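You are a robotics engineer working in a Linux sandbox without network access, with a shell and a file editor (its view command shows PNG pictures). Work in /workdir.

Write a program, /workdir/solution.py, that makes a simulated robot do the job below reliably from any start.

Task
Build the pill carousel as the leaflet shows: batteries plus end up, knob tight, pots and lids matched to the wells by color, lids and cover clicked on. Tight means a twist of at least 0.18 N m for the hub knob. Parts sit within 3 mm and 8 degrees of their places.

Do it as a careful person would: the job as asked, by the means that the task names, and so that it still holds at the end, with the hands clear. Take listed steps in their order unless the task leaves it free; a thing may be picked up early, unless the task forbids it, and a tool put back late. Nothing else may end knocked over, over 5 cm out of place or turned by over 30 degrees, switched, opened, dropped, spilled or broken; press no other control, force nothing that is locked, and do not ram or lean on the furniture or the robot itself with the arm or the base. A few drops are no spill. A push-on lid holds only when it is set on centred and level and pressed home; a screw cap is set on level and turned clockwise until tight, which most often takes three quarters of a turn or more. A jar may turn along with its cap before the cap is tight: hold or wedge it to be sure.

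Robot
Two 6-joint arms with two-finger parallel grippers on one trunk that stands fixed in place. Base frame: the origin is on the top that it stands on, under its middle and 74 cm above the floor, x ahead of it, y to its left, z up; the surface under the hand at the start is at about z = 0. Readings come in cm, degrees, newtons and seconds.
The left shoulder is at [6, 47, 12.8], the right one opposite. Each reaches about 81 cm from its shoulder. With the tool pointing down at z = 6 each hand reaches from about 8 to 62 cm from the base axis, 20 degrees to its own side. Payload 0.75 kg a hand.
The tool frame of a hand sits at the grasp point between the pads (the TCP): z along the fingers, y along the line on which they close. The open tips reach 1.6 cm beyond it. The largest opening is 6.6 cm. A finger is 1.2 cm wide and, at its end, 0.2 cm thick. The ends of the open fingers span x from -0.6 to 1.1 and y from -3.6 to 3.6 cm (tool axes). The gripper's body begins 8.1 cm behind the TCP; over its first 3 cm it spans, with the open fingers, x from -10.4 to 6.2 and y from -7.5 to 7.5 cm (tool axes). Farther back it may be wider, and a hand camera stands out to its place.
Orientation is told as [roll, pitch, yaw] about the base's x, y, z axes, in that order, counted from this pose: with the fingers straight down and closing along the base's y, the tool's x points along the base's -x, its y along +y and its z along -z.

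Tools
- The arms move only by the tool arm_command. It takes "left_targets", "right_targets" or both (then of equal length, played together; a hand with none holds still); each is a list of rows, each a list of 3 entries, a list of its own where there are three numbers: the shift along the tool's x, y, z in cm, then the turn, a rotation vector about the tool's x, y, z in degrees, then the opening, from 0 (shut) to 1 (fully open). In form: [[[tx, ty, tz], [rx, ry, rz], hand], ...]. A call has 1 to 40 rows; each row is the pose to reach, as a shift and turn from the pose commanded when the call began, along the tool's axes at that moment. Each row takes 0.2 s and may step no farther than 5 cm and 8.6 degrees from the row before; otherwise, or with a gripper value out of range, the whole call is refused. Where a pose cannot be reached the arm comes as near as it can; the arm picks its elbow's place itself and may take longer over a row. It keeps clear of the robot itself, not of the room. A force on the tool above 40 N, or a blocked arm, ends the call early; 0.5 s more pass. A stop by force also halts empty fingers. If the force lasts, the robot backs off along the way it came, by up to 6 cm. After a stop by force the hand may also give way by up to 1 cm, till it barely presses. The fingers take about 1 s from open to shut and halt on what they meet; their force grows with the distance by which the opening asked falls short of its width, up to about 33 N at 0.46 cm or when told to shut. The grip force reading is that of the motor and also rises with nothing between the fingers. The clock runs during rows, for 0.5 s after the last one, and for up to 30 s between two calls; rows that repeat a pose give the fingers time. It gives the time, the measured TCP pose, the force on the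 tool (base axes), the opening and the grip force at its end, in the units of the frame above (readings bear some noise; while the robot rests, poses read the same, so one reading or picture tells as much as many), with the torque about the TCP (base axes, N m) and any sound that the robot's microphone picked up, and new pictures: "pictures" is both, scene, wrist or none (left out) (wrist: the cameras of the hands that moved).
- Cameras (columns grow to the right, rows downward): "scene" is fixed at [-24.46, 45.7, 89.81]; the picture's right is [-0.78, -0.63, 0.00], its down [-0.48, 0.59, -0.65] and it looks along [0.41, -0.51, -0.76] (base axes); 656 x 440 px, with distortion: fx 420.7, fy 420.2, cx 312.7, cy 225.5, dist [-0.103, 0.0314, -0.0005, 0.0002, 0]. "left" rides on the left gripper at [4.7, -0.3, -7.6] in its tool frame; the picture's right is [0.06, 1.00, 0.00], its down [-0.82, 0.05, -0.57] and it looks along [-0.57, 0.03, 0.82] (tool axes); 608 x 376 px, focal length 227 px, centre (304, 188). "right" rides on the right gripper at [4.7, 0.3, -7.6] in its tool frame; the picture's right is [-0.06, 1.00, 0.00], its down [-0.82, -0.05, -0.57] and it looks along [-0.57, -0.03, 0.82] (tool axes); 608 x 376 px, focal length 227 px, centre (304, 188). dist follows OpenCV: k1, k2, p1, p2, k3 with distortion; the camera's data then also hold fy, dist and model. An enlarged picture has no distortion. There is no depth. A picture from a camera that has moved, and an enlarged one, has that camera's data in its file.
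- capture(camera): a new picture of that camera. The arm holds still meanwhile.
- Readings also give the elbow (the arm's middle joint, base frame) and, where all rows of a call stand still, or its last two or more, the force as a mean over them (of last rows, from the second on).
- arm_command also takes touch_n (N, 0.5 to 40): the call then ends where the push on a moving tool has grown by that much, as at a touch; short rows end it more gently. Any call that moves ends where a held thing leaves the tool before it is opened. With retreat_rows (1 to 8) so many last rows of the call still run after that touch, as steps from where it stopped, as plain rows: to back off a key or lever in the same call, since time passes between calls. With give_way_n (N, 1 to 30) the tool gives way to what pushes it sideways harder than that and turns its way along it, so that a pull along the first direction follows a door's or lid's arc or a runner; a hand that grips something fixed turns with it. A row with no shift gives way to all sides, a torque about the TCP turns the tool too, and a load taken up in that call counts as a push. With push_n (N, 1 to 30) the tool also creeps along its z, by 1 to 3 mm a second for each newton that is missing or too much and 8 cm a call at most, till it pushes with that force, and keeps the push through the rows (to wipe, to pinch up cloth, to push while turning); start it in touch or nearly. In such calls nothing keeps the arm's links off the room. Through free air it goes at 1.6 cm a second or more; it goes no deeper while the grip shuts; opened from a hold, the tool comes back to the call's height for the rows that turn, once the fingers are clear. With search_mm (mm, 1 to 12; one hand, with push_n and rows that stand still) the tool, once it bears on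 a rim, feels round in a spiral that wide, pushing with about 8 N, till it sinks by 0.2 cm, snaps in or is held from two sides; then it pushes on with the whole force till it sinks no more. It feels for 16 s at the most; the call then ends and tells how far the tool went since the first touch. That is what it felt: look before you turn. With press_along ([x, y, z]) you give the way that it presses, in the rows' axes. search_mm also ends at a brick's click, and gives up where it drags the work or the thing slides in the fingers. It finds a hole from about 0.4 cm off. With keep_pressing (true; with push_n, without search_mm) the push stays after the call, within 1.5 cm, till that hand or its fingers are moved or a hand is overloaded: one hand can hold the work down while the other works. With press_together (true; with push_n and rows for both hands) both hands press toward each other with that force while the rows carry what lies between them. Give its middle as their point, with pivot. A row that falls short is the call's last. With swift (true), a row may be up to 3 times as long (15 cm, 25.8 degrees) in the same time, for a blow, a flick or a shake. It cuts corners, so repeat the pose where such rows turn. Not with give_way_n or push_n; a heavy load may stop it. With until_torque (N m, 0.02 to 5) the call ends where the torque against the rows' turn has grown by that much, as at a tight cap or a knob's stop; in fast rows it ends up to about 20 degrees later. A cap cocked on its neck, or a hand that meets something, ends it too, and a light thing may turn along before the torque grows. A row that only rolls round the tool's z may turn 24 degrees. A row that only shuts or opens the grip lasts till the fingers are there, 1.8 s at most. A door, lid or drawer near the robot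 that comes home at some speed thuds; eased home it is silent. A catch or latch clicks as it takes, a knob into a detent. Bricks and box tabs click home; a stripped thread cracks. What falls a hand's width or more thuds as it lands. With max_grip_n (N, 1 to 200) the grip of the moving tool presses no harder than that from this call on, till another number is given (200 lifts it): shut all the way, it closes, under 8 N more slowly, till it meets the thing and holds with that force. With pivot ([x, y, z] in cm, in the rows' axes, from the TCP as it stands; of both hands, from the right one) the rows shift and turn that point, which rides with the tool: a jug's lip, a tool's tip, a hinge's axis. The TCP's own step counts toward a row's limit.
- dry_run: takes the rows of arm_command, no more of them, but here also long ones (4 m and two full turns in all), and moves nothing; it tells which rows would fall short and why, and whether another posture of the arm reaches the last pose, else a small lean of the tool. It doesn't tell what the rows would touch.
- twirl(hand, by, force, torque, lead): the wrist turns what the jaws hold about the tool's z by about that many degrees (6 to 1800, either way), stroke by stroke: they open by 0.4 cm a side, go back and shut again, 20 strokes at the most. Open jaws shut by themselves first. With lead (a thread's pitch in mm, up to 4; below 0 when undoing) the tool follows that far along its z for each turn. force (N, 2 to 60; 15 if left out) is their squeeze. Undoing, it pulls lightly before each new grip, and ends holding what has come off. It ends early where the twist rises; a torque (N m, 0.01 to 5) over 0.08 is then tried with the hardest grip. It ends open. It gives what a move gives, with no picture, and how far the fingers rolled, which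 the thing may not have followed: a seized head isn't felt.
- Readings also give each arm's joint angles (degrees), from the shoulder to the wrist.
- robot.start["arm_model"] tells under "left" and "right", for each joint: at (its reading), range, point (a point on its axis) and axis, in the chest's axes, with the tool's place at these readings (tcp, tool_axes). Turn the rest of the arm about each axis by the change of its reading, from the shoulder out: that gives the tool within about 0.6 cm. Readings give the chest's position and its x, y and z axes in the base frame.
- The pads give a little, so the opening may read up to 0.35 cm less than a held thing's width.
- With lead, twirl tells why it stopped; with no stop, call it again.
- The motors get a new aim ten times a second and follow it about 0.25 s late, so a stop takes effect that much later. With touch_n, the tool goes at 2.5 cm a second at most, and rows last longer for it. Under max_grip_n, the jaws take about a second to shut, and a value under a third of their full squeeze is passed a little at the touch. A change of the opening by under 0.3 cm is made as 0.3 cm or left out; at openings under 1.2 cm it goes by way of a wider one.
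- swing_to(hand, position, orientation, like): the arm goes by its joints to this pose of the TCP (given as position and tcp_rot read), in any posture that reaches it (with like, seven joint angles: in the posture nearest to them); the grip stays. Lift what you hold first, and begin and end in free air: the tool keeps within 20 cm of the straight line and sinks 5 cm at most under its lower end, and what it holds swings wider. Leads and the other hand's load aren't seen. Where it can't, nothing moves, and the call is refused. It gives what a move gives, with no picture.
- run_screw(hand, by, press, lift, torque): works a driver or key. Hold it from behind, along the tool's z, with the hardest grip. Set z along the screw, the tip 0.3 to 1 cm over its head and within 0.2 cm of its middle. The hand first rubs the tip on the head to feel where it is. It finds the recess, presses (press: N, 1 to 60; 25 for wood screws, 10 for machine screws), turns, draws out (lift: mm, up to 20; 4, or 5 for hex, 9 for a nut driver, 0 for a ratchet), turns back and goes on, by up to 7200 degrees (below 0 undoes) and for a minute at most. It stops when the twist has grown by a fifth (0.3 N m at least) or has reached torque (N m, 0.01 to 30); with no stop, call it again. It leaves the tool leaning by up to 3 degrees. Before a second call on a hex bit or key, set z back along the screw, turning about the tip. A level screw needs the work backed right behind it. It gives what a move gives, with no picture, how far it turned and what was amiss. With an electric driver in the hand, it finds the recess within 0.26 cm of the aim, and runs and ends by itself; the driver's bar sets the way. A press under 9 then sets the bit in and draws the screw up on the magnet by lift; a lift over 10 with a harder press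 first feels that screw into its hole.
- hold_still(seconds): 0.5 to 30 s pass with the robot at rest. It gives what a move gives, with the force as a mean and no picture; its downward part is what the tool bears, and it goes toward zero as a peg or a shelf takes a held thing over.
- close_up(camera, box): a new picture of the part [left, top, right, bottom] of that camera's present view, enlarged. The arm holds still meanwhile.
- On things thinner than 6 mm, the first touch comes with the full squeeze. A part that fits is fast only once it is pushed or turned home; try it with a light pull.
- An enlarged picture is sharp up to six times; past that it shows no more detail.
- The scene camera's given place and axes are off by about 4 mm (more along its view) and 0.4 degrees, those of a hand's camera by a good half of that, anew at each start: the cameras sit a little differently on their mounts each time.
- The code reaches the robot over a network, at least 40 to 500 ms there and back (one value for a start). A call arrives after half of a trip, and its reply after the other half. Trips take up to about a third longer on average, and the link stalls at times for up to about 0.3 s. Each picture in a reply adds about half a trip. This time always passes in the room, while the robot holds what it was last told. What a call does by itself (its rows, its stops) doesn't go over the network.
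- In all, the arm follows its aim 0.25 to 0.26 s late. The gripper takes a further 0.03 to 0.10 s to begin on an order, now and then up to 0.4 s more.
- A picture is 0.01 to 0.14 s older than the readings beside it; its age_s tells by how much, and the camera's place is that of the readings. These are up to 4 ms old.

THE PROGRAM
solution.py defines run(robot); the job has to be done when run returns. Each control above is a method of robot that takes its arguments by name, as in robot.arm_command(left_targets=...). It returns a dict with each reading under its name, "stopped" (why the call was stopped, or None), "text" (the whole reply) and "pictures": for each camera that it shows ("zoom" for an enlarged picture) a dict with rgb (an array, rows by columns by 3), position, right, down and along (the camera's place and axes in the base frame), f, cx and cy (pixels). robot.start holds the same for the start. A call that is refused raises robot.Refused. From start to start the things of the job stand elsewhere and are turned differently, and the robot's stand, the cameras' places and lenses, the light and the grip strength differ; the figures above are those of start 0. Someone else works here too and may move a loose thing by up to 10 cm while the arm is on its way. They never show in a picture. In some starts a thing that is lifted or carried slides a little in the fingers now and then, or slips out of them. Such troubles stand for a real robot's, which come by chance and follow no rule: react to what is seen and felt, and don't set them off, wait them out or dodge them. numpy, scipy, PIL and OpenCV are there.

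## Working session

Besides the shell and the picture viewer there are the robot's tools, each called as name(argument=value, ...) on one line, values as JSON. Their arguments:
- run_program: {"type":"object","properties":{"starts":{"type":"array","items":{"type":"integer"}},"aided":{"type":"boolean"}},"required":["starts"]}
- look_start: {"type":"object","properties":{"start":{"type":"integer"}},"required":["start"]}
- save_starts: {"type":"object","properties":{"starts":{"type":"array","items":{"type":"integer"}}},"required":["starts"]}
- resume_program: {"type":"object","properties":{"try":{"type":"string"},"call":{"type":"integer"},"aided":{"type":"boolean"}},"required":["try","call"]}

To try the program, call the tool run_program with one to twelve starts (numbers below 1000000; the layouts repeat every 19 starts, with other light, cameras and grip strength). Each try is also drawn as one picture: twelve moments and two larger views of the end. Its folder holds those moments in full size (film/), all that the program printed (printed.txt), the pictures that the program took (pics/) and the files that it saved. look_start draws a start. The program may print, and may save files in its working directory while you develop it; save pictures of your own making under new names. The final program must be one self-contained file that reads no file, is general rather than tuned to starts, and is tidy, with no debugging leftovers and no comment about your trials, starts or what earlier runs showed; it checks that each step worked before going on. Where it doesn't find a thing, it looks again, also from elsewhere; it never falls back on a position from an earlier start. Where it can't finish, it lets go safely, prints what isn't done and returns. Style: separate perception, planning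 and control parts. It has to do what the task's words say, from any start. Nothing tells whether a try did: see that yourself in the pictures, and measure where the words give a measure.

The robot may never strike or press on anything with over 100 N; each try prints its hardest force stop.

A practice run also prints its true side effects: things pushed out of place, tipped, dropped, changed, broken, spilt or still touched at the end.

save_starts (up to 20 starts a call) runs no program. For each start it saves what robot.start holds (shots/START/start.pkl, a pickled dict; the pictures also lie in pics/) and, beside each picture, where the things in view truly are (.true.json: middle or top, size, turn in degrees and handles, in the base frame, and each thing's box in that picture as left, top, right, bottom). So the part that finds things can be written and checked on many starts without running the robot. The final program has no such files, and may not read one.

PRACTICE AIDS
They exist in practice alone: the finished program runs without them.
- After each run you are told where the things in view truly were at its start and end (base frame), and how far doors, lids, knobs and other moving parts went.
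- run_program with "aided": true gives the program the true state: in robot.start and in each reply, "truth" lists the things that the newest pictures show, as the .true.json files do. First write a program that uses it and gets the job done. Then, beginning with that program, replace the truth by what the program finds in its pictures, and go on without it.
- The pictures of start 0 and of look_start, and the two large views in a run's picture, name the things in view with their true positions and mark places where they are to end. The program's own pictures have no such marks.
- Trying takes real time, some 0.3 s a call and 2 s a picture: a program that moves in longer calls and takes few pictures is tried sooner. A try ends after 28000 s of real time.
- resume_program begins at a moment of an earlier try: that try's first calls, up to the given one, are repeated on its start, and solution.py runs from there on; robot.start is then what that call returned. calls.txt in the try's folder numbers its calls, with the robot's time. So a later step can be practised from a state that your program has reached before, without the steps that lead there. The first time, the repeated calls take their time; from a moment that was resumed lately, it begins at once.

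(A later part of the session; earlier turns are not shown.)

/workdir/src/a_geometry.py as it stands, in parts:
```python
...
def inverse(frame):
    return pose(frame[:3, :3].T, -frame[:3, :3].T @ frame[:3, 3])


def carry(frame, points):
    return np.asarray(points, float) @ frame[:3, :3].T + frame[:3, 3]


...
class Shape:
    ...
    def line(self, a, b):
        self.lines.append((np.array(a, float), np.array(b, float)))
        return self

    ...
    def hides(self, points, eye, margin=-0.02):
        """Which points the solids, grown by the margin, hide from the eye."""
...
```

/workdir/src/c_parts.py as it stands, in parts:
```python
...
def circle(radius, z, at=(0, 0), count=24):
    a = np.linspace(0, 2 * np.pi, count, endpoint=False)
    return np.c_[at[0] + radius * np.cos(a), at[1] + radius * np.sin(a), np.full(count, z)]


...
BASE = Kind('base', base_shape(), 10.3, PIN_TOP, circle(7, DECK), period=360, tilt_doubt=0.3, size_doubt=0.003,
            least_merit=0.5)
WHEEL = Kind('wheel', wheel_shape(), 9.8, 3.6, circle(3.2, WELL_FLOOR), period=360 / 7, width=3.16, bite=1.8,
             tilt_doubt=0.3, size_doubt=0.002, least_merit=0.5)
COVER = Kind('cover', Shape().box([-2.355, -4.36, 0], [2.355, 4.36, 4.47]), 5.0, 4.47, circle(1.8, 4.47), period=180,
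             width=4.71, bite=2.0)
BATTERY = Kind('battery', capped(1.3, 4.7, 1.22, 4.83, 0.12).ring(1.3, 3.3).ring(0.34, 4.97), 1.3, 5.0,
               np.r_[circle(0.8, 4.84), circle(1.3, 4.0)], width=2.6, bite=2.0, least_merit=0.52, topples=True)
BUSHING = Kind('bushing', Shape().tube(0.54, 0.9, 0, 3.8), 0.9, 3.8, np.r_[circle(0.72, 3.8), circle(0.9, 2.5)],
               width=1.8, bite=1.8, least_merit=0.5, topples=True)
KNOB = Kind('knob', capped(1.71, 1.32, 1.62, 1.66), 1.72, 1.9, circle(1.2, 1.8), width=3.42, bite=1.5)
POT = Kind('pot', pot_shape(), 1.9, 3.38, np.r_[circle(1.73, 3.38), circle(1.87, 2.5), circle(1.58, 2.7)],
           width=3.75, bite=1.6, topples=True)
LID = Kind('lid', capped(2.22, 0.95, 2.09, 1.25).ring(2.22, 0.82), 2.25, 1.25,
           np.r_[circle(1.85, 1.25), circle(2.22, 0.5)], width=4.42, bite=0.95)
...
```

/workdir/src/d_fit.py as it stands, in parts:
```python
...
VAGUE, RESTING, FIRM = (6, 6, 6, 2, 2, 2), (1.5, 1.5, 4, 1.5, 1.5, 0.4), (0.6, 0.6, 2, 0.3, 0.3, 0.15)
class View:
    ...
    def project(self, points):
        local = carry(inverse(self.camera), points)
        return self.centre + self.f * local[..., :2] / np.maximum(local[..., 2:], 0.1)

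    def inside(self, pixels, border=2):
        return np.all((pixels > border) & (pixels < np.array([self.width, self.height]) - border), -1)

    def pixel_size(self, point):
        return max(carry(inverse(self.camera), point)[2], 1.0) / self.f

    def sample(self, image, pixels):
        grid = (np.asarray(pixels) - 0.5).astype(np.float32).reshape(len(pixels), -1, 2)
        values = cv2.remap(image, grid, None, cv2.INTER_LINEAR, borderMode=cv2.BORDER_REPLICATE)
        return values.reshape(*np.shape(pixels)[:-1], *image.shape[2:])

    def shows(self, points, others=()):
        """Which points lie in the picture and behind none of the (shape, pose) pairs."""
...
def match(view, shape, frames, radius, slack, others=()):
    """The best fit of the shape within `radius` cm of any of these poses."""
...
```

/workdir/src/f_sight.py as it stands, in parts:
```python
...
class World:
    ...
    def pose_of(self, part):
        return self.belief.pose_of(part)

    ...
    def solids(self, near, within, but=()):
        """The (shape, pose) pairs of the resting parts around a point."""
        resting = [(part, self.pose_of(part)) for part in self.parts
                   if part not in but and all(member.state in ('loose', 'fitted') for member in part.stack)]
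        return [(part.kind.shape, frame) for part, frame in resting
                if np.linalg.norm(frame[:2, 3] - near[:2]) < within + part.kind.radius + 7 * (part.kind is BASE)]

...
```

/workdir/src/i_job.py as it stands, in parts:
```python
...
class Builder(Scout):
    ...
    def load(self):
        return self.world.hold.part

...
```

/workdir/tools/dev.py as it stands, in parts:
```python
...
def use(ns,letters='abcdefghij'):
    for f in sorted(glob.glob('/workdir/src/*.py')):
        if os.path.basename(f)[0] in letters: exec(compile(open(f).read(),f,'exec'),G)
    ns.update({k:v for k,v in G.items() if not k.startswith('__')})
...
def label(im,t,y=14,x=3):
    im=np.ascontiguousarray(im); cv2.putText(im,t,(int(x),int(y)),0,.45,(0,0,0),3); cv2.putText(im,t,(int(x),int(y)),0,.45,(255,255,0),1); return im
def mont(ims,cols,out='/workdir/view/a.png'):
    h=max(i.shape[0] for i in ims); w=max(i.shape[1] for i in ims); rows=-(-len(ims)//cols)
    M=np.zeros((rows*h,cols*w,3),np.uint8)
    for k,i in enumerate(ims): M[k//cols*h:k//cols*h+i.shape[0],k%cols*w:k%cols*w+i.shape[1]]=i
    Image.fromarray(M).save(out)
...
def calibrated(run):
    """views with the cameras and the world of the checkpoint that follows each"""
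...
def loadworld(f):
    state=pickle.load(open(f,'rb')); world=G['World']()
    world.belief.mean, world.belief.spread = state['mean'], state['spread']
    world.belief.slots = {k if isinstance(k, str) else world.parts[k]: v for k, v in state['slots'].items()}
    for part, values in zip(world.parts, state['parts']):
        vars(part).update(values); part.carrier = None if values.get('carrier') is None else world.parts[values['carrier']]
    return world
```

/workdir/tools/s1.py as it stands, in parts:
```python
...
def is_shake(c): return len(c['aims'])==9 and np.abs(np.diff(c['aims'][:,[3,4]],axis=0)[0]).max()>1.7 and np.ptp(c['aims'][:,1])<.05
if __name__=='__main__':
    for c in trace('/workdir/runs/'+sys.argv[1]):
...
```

```bash
cd /workdir && grep -E "cand lid|found .* lid|found .*pot|observe wheel|LOST" runs/039_start159/notes.txt | cut -c1-220 | sed 's/miss.*tint/tint/; s/  */ /g'; cd tools; python col1.py; cat > col2.py <<'EOF'
from dev import *
D=pickle.load(open('/tmp/col.pkl','rb'))
for run,rows in D.items():
    s=run.ljust(13)
    for src in('left','right'):
        for kind in('wheel','base'):
            a=np.array([np.median(r['rgb'],0) for r in rows if r['src']==src and r['kind']==kind and len(r['rgb'])>8])
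            if not len(a): s+=' | -'.ljust(30); continue
            c=np.log(a[:,[0,2]]/a[:,[1]])*100
            s+=f' | {len(a)} {np.median(c[:,0]):4.0f}±{c[:,0].std():2.0f} {np.median(c[:,1]):4.0f}±{c[:,1].std():2.0f} v{np.median(a[:,1]):.2f}'
    print(s)
EOF
python col2.py
```

```text
[44 p20 54s] observe wheel left sup 0.81 488 tint [347.37 0.05 0.76]
[44 p20 54s] observe wheel left sup 0.78 916 tint [354.78 0.09 0.5 ]
[44 p20 54s] observe wheel left sup 0.78 911 tint [0. 0.08 0.5 ]
[44 p20 55s] observe wheel right sup 0.22 343 tint [24.29 0.26 0.62]
[44 p20 55s] observe wheel scene sup 0.77 488 tint [7.5 0.09 0.51]
[44 p20 55s] observe wheel scene sup 0.38 487 tint [13.85 0.08 0.61]
[59 p26 80s] observe wheel left sup 0.78 1292 tint [353.68 0.07 0.54]
[59 p26 81s] observe wheel left sup 0.76 1327 tint [354.78 0.08 0.58]
[59 p26 81s] observe wheel left sup 0.74 1302 tint [3. 0.06 0.64]
[59 p26 87s] found yellow pot [ 29.5 -41.56 -0.2 ] sup 0.91 [34.65 0.97 0.29]
[59 p26 87s] found green pot [ 10.62 -32.67 -0.04] sup 0.91 [92.73 0.73 0.12]
[59 p26 87s] found purple pot [ 22.91 -33.45 0.03] sup 0.91 [290.4 0.68 0.15]
[59 p26 87s] found pink pot [ 24.99 -22.55 0.01] sup 0.90 [351.06 0.65 0.28]
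[59 p26 87s] found blue pot [ 31.35 -28.67 0. ] sup 0.89 [224. 0.73 0.16]
[59 p26 87s] found orange pot [ 18.52 -54.98 0.11] sup 0.87 [21.11 0.92 0.46]
[59 p26 87s] found red pot [ 18.23 -15.85 0.12] sup 0.83 [4.29 0.82 0.44]
[59 p26 88s] cand lid right merit 0.66 0.66 68 [ 42.06 -22.06 -0.15] -0.00 [37.23 0.62 0.98] True
[59 p26 88s] cand lid right merit 0.64 0.64 74 [ 40.69 -28.73 0.1 ] 0.00 [354.19 0.38 0.96] True
[59 p26 88s] cand lid right merit 0.78 0.78 64 [ 48.35 -21.43 -0.07] 0.00 [265.38 0.13 0.76] False
[59 p26 88s] cand lid right merit 0.66 0.66 90 [ 38.87 -42.57 0.28] 0.05 [113.9 0.5 0.46] True
[59 p26 88s] cand lid right merit 0.66 0.66 60 [ 41.38 -53.41 -0.27] -0.01 [2.61 0.76 0.71] True
[59 p26 88s] cand lid right merit 0.73 0.73 64 [ 38.15 -42.37 -0.32] -0.00 [91.46 0.28 0.58] True
[59 p26 88s] cand lid right merit 0.68 0.68 54 [ 46.58 -33.01 -0.36] -0.00 [18.66 0.72 0.65] True
[59 p26 88s] cand lid right merit 0.62 0.74 31 [ 39.56 -28.85 -0.07] 0.00 [348.92 0.31 0.83] True
[59 p26 88s] cand lid right merit 0.43 0.78 11 [ 56.47 -32.34 0.62] 0.00 [294.71 0.52 0.26] True
[59 p26 89s] cand lid right merit 0.62 0.71 36 [ 41.11 -52.66 -0.04] 0.00 [1.51 0.68 0.57] True
[59 p26 89s] cand lid right merit 0.60 0.75 35 [ 37.93 -41.81 -0.1 ] 0.00 [79.41 0.33 0.41] True
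[59 p26 89s] cand lid right merit 0.42 0.59 30 [ 45.39 -32.95 0.2 ] 0.00 [21.13 0.87 0.36] True
[59 p26 89s] cand lid right merit 0.65 0.65 72 [ 41.5 -53.27 0.02] 0.00 [2.95 0.72 0.66] True
[59 p26 89s] cand lid right merit 0.77 0.77 77 [ 38.27 -42.24 -0.04] 0.00 [95.87 0.34 0.52] True
[59 p26 89s] cand lid right merit 0.76 0.76 77 [ 40.14 -28.44 -0.4 ] 0.01 [353.33 0.4 0.89] True
[59 p26 89s] cand lid right merit 0.76 0.76 68 [ 47.73 -21.22 -0.54] -0.04 [230.45 0.49 0.35] True
[59 p26 89s] cand lid right merit 0.70 0.70 64 [ 41.39 -21.89 -0.41] -0.02 [39.76 0.76 0.87] True
[59 p26 89s] cand lid right merit 0.50 0.61 35 [ 46.12 -33.32 0.18] 0.00 [19.52 0.87 0.37] True
[59 p26 89s] cand lid right merit 0.73 0.73 96 [ 38.52 -42.42 0.29] 0.02 [110.73 0.46 0.52] True
[59 p26 89s] cand lid right merit 0.73 0.73 58 [ 58.39 -31.68 -0.2 ] 0.00 [304.47 0.32 0.58] True
[59 p26 89s] cand lid right merit 0.81 0.81 82 [ 40.38 -28.65 -0.15] -0.00 [351.34 0.38 1. ] True
[59 p26 89s] cand lid right merit 0.64 0.64 91 [ 41.74 -53.51 0.23] 0.02 [2.6 0.78 0.75] True
[59 p26 90s] cand lid right merit 0.78 0.78 77 [ 41.68 -22.01 -0.32] -0.00 [40.43 0.73 1. ] True
[59 p26 90s] cand lid right merit 0.78 0.78 66 [ 48. -21.37 -0.33] 0.01 [235.23 0.26 0.67] True
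[59 p26 90s] cand lid right merit 0.72 0.72 72 [ 47.23 -32.92 -0.24] 0.00 [23.28 0.46 1. ] True
[59 p26 90s] cand lid right merit 0.80 0.80 72 [ 58.73 -31.58 0.04] 0.00 [327.6 0.24 0.82] True
[59 p26 90s] cand lid right merit 0.76 0.76 87 [ 48.25 -21.3 -0.03] 0.01 [220.98 0.54 0.6 ] True
[59 p26 90s] cand lid right merit 0.64 0.64 68 [ 47.42 -32.92 0.44] -0.00 [20.72 0.77 0.93] True
[59 p26 90s] cand lid left merit 0.63 0.75 30 [ 42.5 -21.6 0.12] -0.00 [45.21 0.79 0.7 ] True
[59 p26 93s] found red lid [ 40.33 -28.71 -0.01] sup 0.81 [351.34 0.38 1. ]
[59 p26 93s] found pink lid [ 58.75 -31.57 0. ] sup 0.80 [327.6 0.24 0.82]
[59 p26 93s] found yellow lid [ 41.59 -22.18 -0.01] sup 0.78 [40.43 0.73 1. ]
[59 p26 93s] found blue lid [ 47.86 -21.54 -0.01] sup 0.78 [235.23 0.26 0.67]
[59 p26 93s] found green lid [ 38.28 -42.23 0. ] sup 0.77 [95.87 0.34 0.52]
[59 p26 93s] found orange lid [ 47.15 -32.96 -0.01] sup 0.72 [23.28 0.46 1. ]
[59 p26 100s] LOST ['purple lid']
039_start159 74
036_start148  | 8    7± 0   -4± 0 v0.80 | 4    3± 1    5± 1 v0.37 | -                           | 2    3± 0    3± 1 v0.39
036_start147  | 7    4± 0    3± 1 v0.75 | 2   -1± 0   12± 1 v0.34 | -                           | 2   -4± 0   14± 0 v0.32
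036_start144  | 8    6± 1    0± 1 v0.77 | 2    1± 1   10± 1 v0.38 | -                           | 2    6± 1    9± 0 v0.33
036_start142  | 7    4± 0    3± 0 v0.64 | 1    0± 0   13± 0 v0.31 | -                           | 2   -2± 0   11± 1 v0.35
034_start30   | 8    3± 0   -3± 1 v0.78 | 2   -3± 1    7± 2 v0.34 | -                           | 2    3± 0    5± 0 v0.32
034_start27   | 6    3± 1   -2± 0 v0.72 | 1   -3± 0    9± 0 v0.30 | 1    0± 0    0± 0 v0.60 | 5   -5± 2   11± 1 v0.30
034_start19   | 7   -1± 1    1± 1 v0.72 | 3  -10± 1   11± 1 v0.34 | 1    7± 0    1± 0 v0.56 | 4   -3± 1    6± 1 v0.35
034_start111  | 7    2± 1    2± 0 v0.68 | 3   -3± 0   10± 2 v0.30 | -                           | 2   -4± 0   11± 1 v0.29
033_start22   | 7    6± 1   -5± 0 v0.74 | 2    0± 1    4± 2 v0.35 | -                           | 2    1± 1    3± 1 v0.33
032_start26   | 5   11± 1   -7± 1 v0.72 | 4    5± 1    3± 1 v0.33 | 1    0± 0    4± 0 v0.75 | 5   -6± 1   12± 2 v0.40
032_start140  | 5    9± 0   -4± 1 v0.73 | 4    3± 1    6± 1 v0.35 | 1    7± 0   -3± 0 v0.60 | 5    1± 1    4± 1 v0.34
032_start121  | 5    9± 0   -5± 1 v0.75 | 4    4± 1    6± 2 v0.34 | 1    6± 0   -5± 0 v0.80 | 4    1± 1    4± 1 v0.37
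032_start113  | 3    1± 0    3± 0 v0.73 | 4   -5± 1   15± 1 v0.35 | -                           | 4   -1± 0   13± 1 v0.31
032_start110  | 6    7± 0   -3± 1 v0.64 | 7    1± 1    6± 1 v0.29 | -                           | 2    2± 1    4± 0 v0.30
032_start100  | 3    4± 1   -4± 1 v0.67 | 2   -3± 1    8± 1 v0.30 | 1    3± 0   -2± 0 v0.50 | 5   -5± 1    7± 1 v0.30
029_start31   | 5    2± 1   -3± 1 v0.79 | 2   -6± 1    7± 2 v0.37 | -                           | 1   -1± 0    5± 0 v0.37
029_start28   | 4    0± 1    2± 0 v0.77 | 1   -6± 0   12± 0 v0.35 | -                           | 1   -7± 0   12± 0 v0.34
029_start23   | 4    6± 1    4± 0 v0.62 | 2   -2± 0   15± 0 v0.25 | -                           | 1   -3± 0   16± 0 v0.25
029_start21   | 4    6± 1   -6± 1 v0.73 | 3   -1± 1    5± 0 v0.31 | -                           | 2    2± 2    3± 0 v0.33
028_start98   | 4    6± 0   -1± 0 v0.69 | 2   -0± 1    8± 3 v0.31 | -                           | 1    5± 0    4± 0 v0.28
028_start96   | 4    6± 1   -2± 0 v0.70 | 2    1± 1    7± 1 v0.31 | -                           | 1   -4± 0    7± 0 v0.29
028_start95   | 4    6± 2   -2± 1 v0.78 | 3    0± 1    6± 0 v0.33 | 1    3± 0    3± 0 v0.46 | 1   -6± 0   13± 0 v0.29
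028_start112  | 5    3± 0    1± 0 v0.71 | 1   -1± 0   10± 0 v0.33 | -                           | 1   -1± 0    6± 0 v0.29
028_start107  | 5    3± 0   -3± 1 v0.73 | 2   -3± 2    7± 2 v0.31 | -                           | 1    3± 0    5± 0 v0.31
028_start106  | 5   12± 0   -7± 1 v0.71 | 2    7± 2    1± 2 v0.31 | -                           | 1    7± 0    1± 0 v0.27
028_start105  | 3    1± 0   -1± 0 v0.67 | 1   -5± 0    8± 0 v0.31 | 1    6± 0   -4± 0 v0.59 | 1    3± 0    2± 0 v0.32
028_start104  | 4    1± 0   -1± 0 v0.74 | 1   -5± 0    7± 0 v0.34 | -                           | 1   -8± 0   11± 0 v0.30
028_start101  | 4    2± 0   -3± 0 v0.78 | 2   -3± 1    7± 3 v0.33 | -                           | 1   -4± 0    8± 0 v0.34
027_start94   | 3    7± 0   -3± 0 v0.80 | 1    1± 0    9± 0 v0.33 | -                           | 1    0± 0    5± 0 v0.30
027_start92   | 4    9± 1   -5± 1 v0.68 | 4    3± 1    5± 2 v0.29 | -                           | 1   -1± 0    9± 0 v0.28
027_start90   | 4    3± 0   -2± 0 v0.58 | 2   -4± 1    8± 1 v0.27 | -                           | 1   -3± 0    6± 0 v0.31
027_start89   | 4    8± 3   -7± 2 v0.89 | 1    2± 0    5± 0 v0.42 | 1    8± 0   -7± 0 v0.61 | 1    1± 0    2± 0 v0.36
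027_start88   | 4    2± 0   -2± 1 v0.72 | 2   -4± 1    8± 2 v0.32 | -                           | 1   -1± 0    3± 0 v0.36
027_start87   | 5    4± 0   -2± 0 v0.72 | 2   -1± 1    7± 1 v0.30 | -                           | 1   -3± 0   10± 0 v0.29
027_start86   | 3   -3± 1   -1± 0 v0.76 | 1  -10± 0    8± 0 v0.33 | 1    8± 0   -3± 0 v0.58 | 1    2± 0    4± 0 v0.34
027_start84   | 4    9± 0   -2± 0 v0.73 | 1    3± 0    8± 0 v0.31 | 1   10± 0   -4± 0 v0.66 | 2    5± 2    5± 2 v0.31
027_start83   | 4    2± 1    3± 1 v0.79 | 1   -4± 0   13± 0 v0.34 | 1    7± 0   -1± 0 v0.66 | 2   -0± 2    9± 0 v0.35
027_start82   | 4    9± 0   -6± 0 v0.65 | 2    3± 2    4± 1 v0.28 | -                           | 1    2± 0    4± 0 v0.32
027_start80   | 4    6± 0   -2± 0 v0.65 | 2   -1± 0    8± 0 v0.28 | -                           | 1    1± 0    6± 0 v0.29
027_start78   | 4    5± 1   -2± 0 v0.91 | 2   -1± 0    9± 0 v0.37 | -                           | 2    3± 1   10± 0 v0.27
025_start74   | 5    7± 1   -6± 1 v0.73 | 1    2± 0    3± 0 v0.36 | -                           | 1   -1± 0    5± 0 v0.31
025_start72   | 5    4± 0    0± 0 v0.69 | 4   -3± 1    9± 1 v0.29 | -                           | 1    0± 0    7± 0 v0.29
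025_start66   | 4    7± 1   -5± 1 v0.63 | 1    3± 0    4± 0 v0.31 | -                           | 1  -10± 0    9± 0 v0.31
025_start62   | 3   10± 0   -6± 0 v0.71 | 1    5± 0    6± 0 v0.33 | 1   10± 0   -3± 0 v0.47 | 2    1± 2    6± 0 v0.28
025_start60   | 4   -1± 0    1± 1 v0.64 | 2   -8± 1   11± 2 v0.29 | -                           | 1    1± 0    7± 0 v0.31
025_start59   | 4    6± 1    1± 1 v0.77 | 3   -1± 1   11± 1 v0.35 | -                           | 2   -3± 2   12± 1 v0.32
025_start58   | 4    6± 1   -8± 1 v0.69 | 2   -1± 2    1± 2 v0.31 | -                           | 1    5± 0    3± 0 v0.30
025_start57   | 3    1± 0    0± 1 v0.74 | 3   -5± 0    9± 1 v0.32 | 1    4± 0    1± 0 v0.63 | 1   -5± 0    7± 0 v0.38
020_start20   | 4    6± 1   -4± 1 v0.83 | 2   -0± 1    5± 1 v0.40 | -                           | 1   -2± 0    5± 0 v0.36
018_start41   | 4    7± 1   -5± 0 v0.84 | 2    2± 1    5± 1 v0.41 | -                           | 1    2± 0    5± 0 v0.35
018_start37   | 3    4± 1   -2± 0 v0.79 | 1   -3± 0    9± 0 v0.35 | -                           | 1   -2± 0    8± 0 v0.38
018_start36   | 5    3± 1   -4± 1 v0.66 | 1   -2± 0    5± 0 v0.33 | -                           | 1    0± 0    7± 0 v0.29
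018_start34   | 4    9± 0   -6± 0 v0.77 | 4    4± 2    3± 1 v0.32 | -                           | 1    5± 0    1± 0 v0.37
018_start29   | 3    7± 0   -1± 1 v0.74 | 1    1± 0    9± 0 v0.31 | 1   -6± 0    5± 0 v0.70 | 1  -12± 0   11± 0 v0.37
017_start35   | 4    6± 1   -3± 0 v0.75 | 4    1± 1    5± 2 v0.36 | -                           | 1    7± 0    5± 0 v0.36
017_start24   | 3   -1± 0    8± 1 v0.82 | 1  -10± 0   20± 0 v0.35 | 1    6± 0    4± 0 v0.58 | 2   -2± 2   13± 1 v0.37
015_start6    | 4    0± 1   -5± 0 v0.87 | 2   -6± 1    5± 2 v0.43 | -                           | 1   -4± 0    6± 0 v0.36
015_start2    | 4    7± 1   -1± 1 v0.63 | 2    0± 0   10± 0 v0.26 | -                           | 2    3± 0   10± 0 v0.28
015_start14   | 4    6± 1   -2± 1 v0.78 | 2    1± 1    9± 1 v0.36 | -                           | 1    1± 0    6± 0 v0.31
039_start159  | 7    5± 0   -0± 1 v0.66 | 1    0± 0   12± 0 v0.29 | 1   17± 0   -6± 0 v0.62 | 5   11± 1   -1± 1 v0.32
```

```bash
cd /workdir/tools && cat > col1.py <<'EOF'
from dev import *
use(globals())
def raw(view,kind,frame,others=()):
    skin = kind.skin[~kind.shape.hides(kind.skin, carry(inverse(frame), view.eye))]
    skin = skin[view.shows(carry(frame, skin), others)]
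    if len(skin)<4: return None
    pts=carry(frame, skin * [0.8, 0.8, 1])
    return view.sample(view.rgb, view.project(pts)).astype(np.float32)/255, skin
half=int(sys.argv[1]); name=f'/tmp/col_{half}.pkl'
out=pickle.load(open(name,'rb')) if os.path.exists(name) else {}
seen={k.split('start')[1] for k in out}
for d in sorted(glob.glob('/workdir/runs/*'),reverse=True):
    run=d.split('/')[-1]; st=run.split('start')[1]
    if int(st.split('_')[0])%2!=half: continue
    if st in seen or not os.path.exists(d+'/log.pkl') or not glob.glob(d+'/ck_*.pkl'): continue
    if open(d+'/notes.txt').readline().startswith('[0 p0 0s] CHECKPOINT'): continue
    try: V=calibrated(run)
    except Exception as e: print(run,'ERR',e); continue
    seen.add(st); rows=[]
    cks=sorted(int(f.split('_')[-1][:-4]) for f in glob.glob(d+'/ck_*.pkl')); first=cks[0]
    for v in V:
        if v.source=='scene': continue
        survey=v.call<=first
        if not survey:
            if v.gap<4: continue
            v.world=loadworld(f'{d}/ck_{max(c for c in cks if c<v.call)}.pkl')
        w=v.world
        for p in w.parts:
            if p.state!='loose' or p.kind not in ((POT,LID,WHEEL,COVER,BASE,KNOB,BUSHING,BATTERY) if survey else (POT,LID)): continue
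            fr=w.pose_of(p); others=w.solids(fr[:3,3],p.kind.radius+5,[p])
            if not v.inside(v.project(fr[:3,3]),-30): continue
            sup=1
            if p.kind not in (BASE,WHEEL):
                fit=match(v,p.kind.shape,[fr],1.5,RESTING,others); fr=fit.pose; sup=fit.support
                if fit.support<.5 or fit.count<25: continue
            r=raw(v,p.kind,fr,others)
            if r is not None: rows.append(dict(view=v.name,survey=survey,sup=sup,src=v.source,kind=p.kind.name,colour=p.colour,rgb=r[0],skin=r[1],sight=fr[:3,3]-v.eye,px=v.pixel_size(fr[:3,3]),at=v.project(fr[:3,3])))
    out[run]=rows; print(run,len(rows),flush=True)
pickle.dump(out,open(name,'wb'))
EOF
(OMP_NUM_THREADS=1 python col1.py 0 >/tmp/c0.txt 2>&1 & OMP_NUM_THREADS=1 python col1.py 1 >/tmp/c1.txt 2>&1; wait); cat /tmp/c0.txt /tmp/c1.txt | tr '\n' ' '; python -c "import matplotlib" 
```

```text
036_start148 126 036_start144 132 036_start142 135 034_start30 134 033_start22 138 032_start26 126 032_start140 128 032_start110 131 032_start100 138 029_start28 146 028_start98 116 028_start96 110 028_start112 109 028_start106 122 028_start104 113 027_start94 110 027_start92 112 027_start90 116 027_start88 114 027_start86 130 027_start84 126 027_start82 131 027_start80 159 027_start78 122 025_start74 108 025_start72 107 025_start66 117 025_start62 114 025_start60 123 025_start58 111 020_start20 74 018_start36 69 018_start34 143 017_start24 99 015_start6 83 015_start2 72 015_start14 69 039_start159 80 036_start147 133 034_start27 140 034_start19 138 034_start111 146 032_start121 117 032_start113 117 029_start31 150 029_start23 125 029_start21 154 028_start95 124 028_start107 115 028_start105 126 028_start101 114 027_start89 136 027_start87 119 027_start83 107 025_start59 129 025_start57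 123 018_start41 71 018_start37 75 018_start29 104 017_start35 118 Traceback (most recent call last):
  File "<string>", line 1, in <module>
    import matplotlib
ModuleNotFoundError: No module named 'matplotlib'
```

```bash
cd /workdir/tools && cat > col3.py <<'EOF'
from dev import *
D={**pickle.load(open('/tmp/col_0.pkl','rb')),**pickle.load(open('/tmp/col_1.pkl','rb'))}
def hsv(rgb):
    s=np.ptp(rgb,axis=1)/(rgb.max(1)+.1); m=np.median(rgb[s>=np.median(s)],0).astype(np.float32)
    return cv2.cvtColor(m[None,None],cv2.COLOR_RGB2HSV)[0,0]
REF=np.array([.94,1,1.09])
def data(balance=True):
    out=[]
    for run,rows in D.items():
        cast={}
        for src in('left','right'):
            a=np.array([np.median(r['rgb'],0) for r in rows if r['src']==src and r['kind']=='base' and len(r['rgb'])>8])
            c=np.median(a/a[:,[1]],0)/REF; cast[src]=c/c.prod()**(1/3) if balance else np.ones(3)
        for r in rows:
            c=r['colour']
            if run=='039_start159' and r['kind']=='lid': c={'red':'pink','pink':'purple'}.get(c,c)
            out.append(dict(r,run=run,colour=c,hsv=hsv(r['rgb']/cast[r['src']]),bal=r['rgb']/cast[r['src']],elev=np.degrees(np.arcsin(-r['sight'][2]/np.linalg.norm(r['sight'])))))
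    return out
if __name__=='__main__':
    C={'red':(220,0,0),'orange':(255,140,0),'yellow':(200,190,0),'green':(0,150,0),'blue':(0,60,255),'purple':(120,0,170),'pink':(255,120,200)}
    ims=[]
    for kind in('lid','pot'):
        for bal in(False,True):
            im=np.full((280,1300,3),255,np.uint8); P=lambda h,s:(int(((h-180)%360)*3.6),int(270-s*260))
            for h in range(0,360,10): cv2.line(im,P(h,0),P(h,1),(225,225,225)); cv2.putText(im,str(h),(P(h,0)[0]-10,279),0,.33,(0,0,0))
            for s in np.arange(0,1,.1): cv2.line(im,(0,P(0,s)[1]),(1300,P(0,s)[1]),(225,225,225))
            for r in data(bal):
                if r['kind']==kind: cv2.circle(im,P(*r['hsv'][:2]),4 if '159' in r['run'] else 2,C[r['colour']],-1 if r['elev']>55 else 1)
            ims.append(label(im,f'{kind} balanced={bal}'))
    mont(ims,1)
EOF
python col3.py
```

```text
(no output)
```

View /workdir/view/a.png

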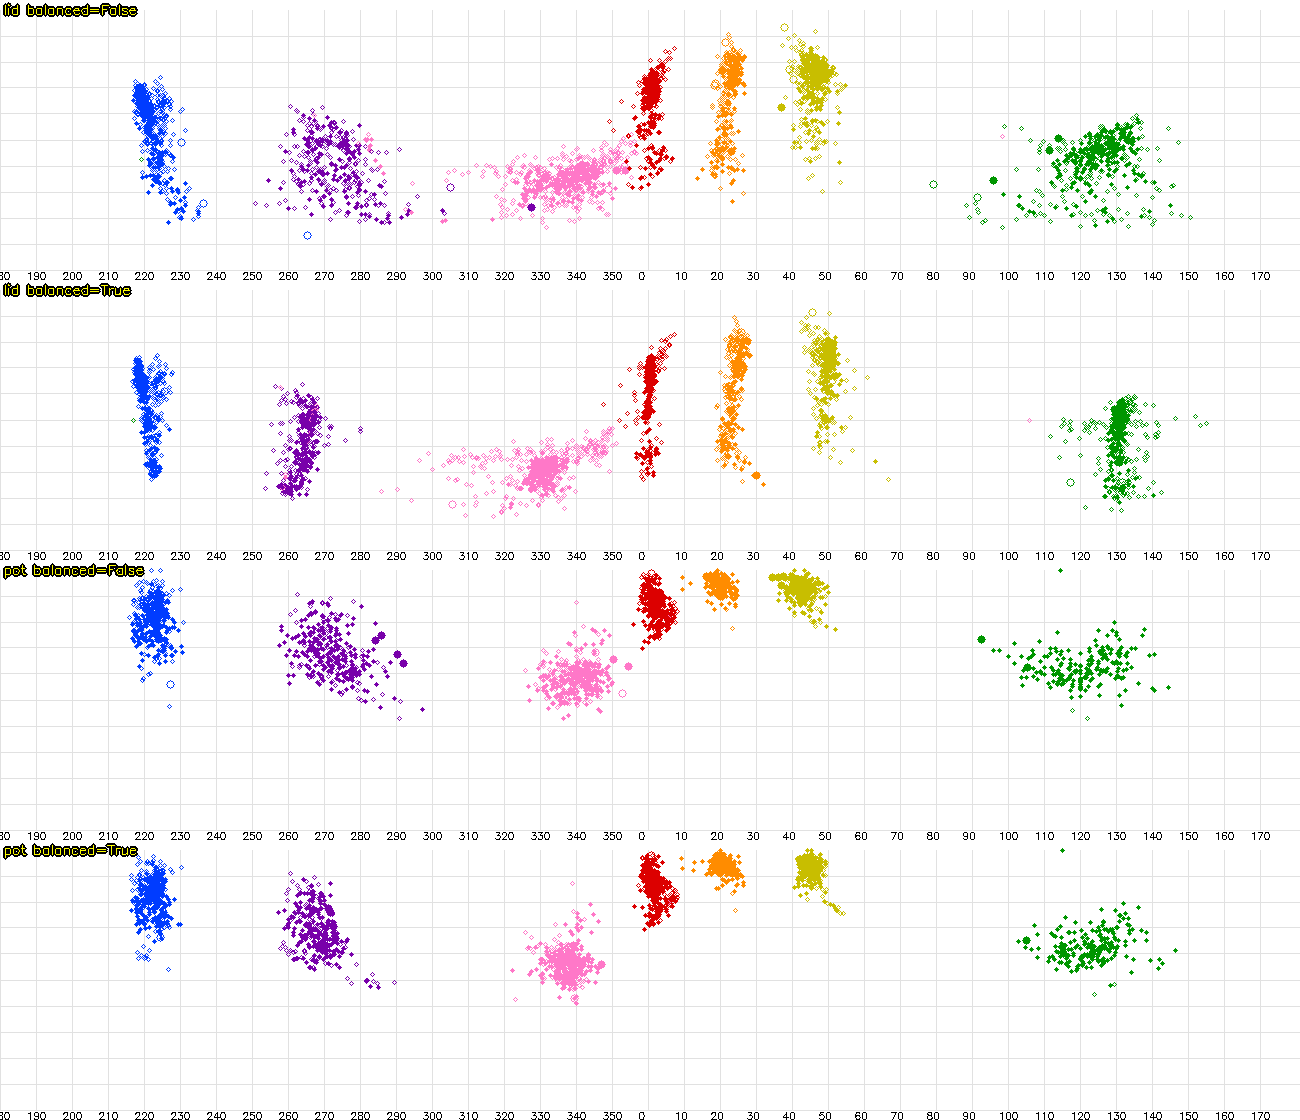

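```bash
cd /workdir/tools && cat > col4.py <<'EOF'
from col3 import *
for bal in(False,True):
    R=data(bal)
    for kind in('bushing','knob','cover','battery','wheel','base'):
        a=np.array([r['hsv'] for r in R if r['kind']==kind and r['sup']>.55]); a=np.c_[a,a[:,1]*a[:,2]]
        print(bal,kind.ljust(8),len(a),*[np.percentile(a[:,k],[0,3,20,50,97,100]).round(2 if k else 0) for k in range(4)])
EOF
python col4.py; grep -h "cand" ../runs/0{2[5-9],3}*/notes.txt | grep -E "cand (bushing|knob|cover|battery)" | awk '{k=$5; m=$8; ok=$NF; if(m>0.5) c[k" "ok]++} END{for(x in c) print x,c[x]}'; grep -h "cand bushing" ../runs/0{2[5-9],3}*/notes.txt | awk '$8>0.5' | grep False | sed 's/  */ /g' | cut -c1-140 | shuf -n 25 --random-source=../solution.py
```

```text
False bushing  171 [29. 29. 30. 32. 40. 42.] [0.59 0.69 0.75 0.81 0.92 0.96] [0.32 0.35 0.39 0.45 0.65 0.73] [0.27 0.28 0.32 0.37 0.49 0.51]
False knob     172 [  0.   0.  20. 234. 350. 355.] [0.02 0.03 0.06 0.08 0.18 0.3 ] [0.14 0.15 0.19 0.23 0.42 0.45] [0.   0.01 0.01 0.02 0.04 0.07]
False cover    208 [  0.   0.  16.  27. 354. 357.] [0.   0.   0.03 0.05 0.13 0.17] [0.61 0.71 0.8  0.87 1.   1.  ] [0.   0.   0.02 0.04 0.12 0.15]
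False battery  293 [  0.   0.  14. 233. 351. 356.] [0.   0.   0.04 0.09 0.21 0.24] [0.24 0.3  0.38 0.5  1.   1.  ] [0.   0.   0.02 0.04 0.11 0.15]
False wheel    336 [  0.   3.  13.  22. 354. 358.] [0.01 0.03 0.06 0.08 0.17 0.25] [0.35 0.42 0.54 0.64 0.89 0.99] [0.   0.02 0.03 0.05 0.12 0.17]
False base     346 [  0. 207. 220. 231. 336. 355.] [0.01 0.03 0.06 0.1  0.2  0.25] [0.09 0.28 0.31 0.35 0.44 0.49] [0.   0.01 0.02 0.04 0.08 0.1 ]
True bushing  171 [29. 31. 32. 34. 42. 43.] [0.64 0.68 0.73 0.81 0.92 0.95] [0.31 0.34 0.38 0.43 0.63 0.71] [0.26 0.27 0.31 0.35 0.46 0.49]
True knob     172 [ 52. 198. 213. 220. 249. 317.] [0.01 0.03 0.06 0.09 0.17 0.22] [0.14 0.16 0.18 0.21 0.34 0.42] [0.   0.01 0.01 0.02 0.04 0.04]
True cover    208 [ 20.  62. 144. 184. 229. 326.] [0.   0.01 0.02 0.03 0.07 0.13] [0.6  0.71 0.79 0.86 1.02 1.06] [0.   0.01 0.01 0.02 0.07 0.14]
True battery  293 [  1.  17. 180. 225. 324. 359.] [0.   0.02 0.04 0.07 0.18 0.25] [0.24 0.29 0.37 0.48 1.05 1.07] [0.   0.01 0.02 0.04 0.13 0.18]
True wheel    336 [  0.   4.  25. 100. 352. 358.] [0.   0.01 0.02 0.03 0.07 0.09] [0.32 0.39 0.51 0.62 0.88 1.01] [0.   0.01 0.01 0.02 0.05 0.08]
True base     346 [206. 210. 213. 216. 222. 236.] [0.11 0.12 0.14 0.15 0.19 0.2 ] [0.16 0.28 0.32 0.35 0.44 0.48] [0.02 0.04 0.05 0.05 0.07 0.07]
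knob True 78
bushing False 34
cover False 16
cover True 82
battery False 17
bushing True 89
battery True 282
[44 p20 120s] cand bushing left merit 0.54 0.61 29 [40.65 36.87 0.29] -0.00 [21. 0.26 0.15] False
[59 p26 211s] cand bushing left merit 0.56 0.63 34 [40.15 14.3 0.55] -0.00 [25.71 0.1 0.14] False
[44 p20 174s] cand bushing left merit 0.56 0.63 28 [40.45 33.44 0.16] 0.00 [13.85 0.09 0.28] False
[44 p20 304s] cand bushing left merit 0.52 0.62 26 [40.55 33.4 0.06] 0.00 [353.33 0.08 0.22] False
[59 p26 227s] cand bushing left merit 0.57 0.65 34 [40.13 14.32 0.51] 0.00 [42.86 0.09 0.15] False
[44 p20 372s] cand bushing left merit 0.57 0.65 35 [39.93 14.37 0.61] -0.00 [8.57 0.17 0.16] False
[44 p20 115s] cand bushing left merit 0.51 0.58 29 [39.43 34.16 0.17] 0.00 [23.08 0.35 0.15] False
[44 p20 283s] cand bushing left merit 0.52 0.59 29 [39.56 34.22 0.19] 0.00 [21.82 0.29 0.07] False
[44 p20 116s] cand bushing left merit 0.55 0.63 29 [39.34 34.43 0.25] 0.00 [24. 0.08 0.23] False
[44 p20 196s] cand bushing left merit 0.51 0.61 28 [40.22 24.87 0.15] 0.00 [15.56 0.22 0.24] False
[44 p20 236s] cand bushing left merit 0.55 0.61 30 [36.04 40.36 0.18] 0.00 [13.85 0.18 0.15] False
[59 p26 137s] cand bushing left merit 0.51 0.58 33 [38.83 26.07 0.46] 0.01 [40. 0.06 0.18] False
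[44 p20 239s] cand bushing left merit 0.56 0.63 31 [39.38 26.59 0.3 ] 0.00 [195. 0.04 0.21] False
[44 p20 230s] cand bushing left merit 0.55 0.63 31 [39.5 26.68 0.39] 0.00 [195. 0.07 0.24] False
[44 p20 220s] cand bushing left merit 0.51 0.58 33 [38.91 26.05 0.46] 0.00 [30. 0.06 0.18] False
[44 p20 206s] cand bushing left merit 0.56 0.64 29 [40.2 25.07 0.31] -0.00 [15.56 0.2 0.26] False
[59 p26 158s] cand bushing left merit 0.53 0.61 29 [41.97 33.26 0.19] 0.00 [35. 0.18 0.13] False
[59 p26 100s] cand bushing left merit 0.51 0.57 27 [40.12 24.09 0.21] 0.00 [17.14 0.1 0.14] False
[44 p20 230s] cand bushing left merit 0.51 0.61 29 [41.94 33.48 0.13] 0.00 [7.5 0.07 0.22] False
[155 p41 337s] cand bushing left merit 0.55 0.55 48 [54.54 24.28 1.03] 85.19 [27.14 0.12 0.68] False
[44 p20 235s] cand bushing left merit 0.52 0.61 31 [36.06 40.18 0.13] -0.00 [16. 0.21 0.14] False
[44 p20 171s] cand bushing left merit 0.54 0.61 30 [40.59 33.35 0.2 ] -0.00 [26.25 0.19 0.17] False
[44 p20 86s] cand bushing left merit 0.56 0.64 31 [38.9 26.02 0.32] 0.00 [16.36 0.19 0.23] False
[59 p26 187s] cand bushing left merit 0.53 0.62 31 [36.03 40.17 0.14] -0.00 [15. 0.22 0.14] False
[44 p20 174s] cand bushing left merit 0.57 0.64 30 [40.48 33.39 0.31] 0.00 [4.62 0.16 0.16] False
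```

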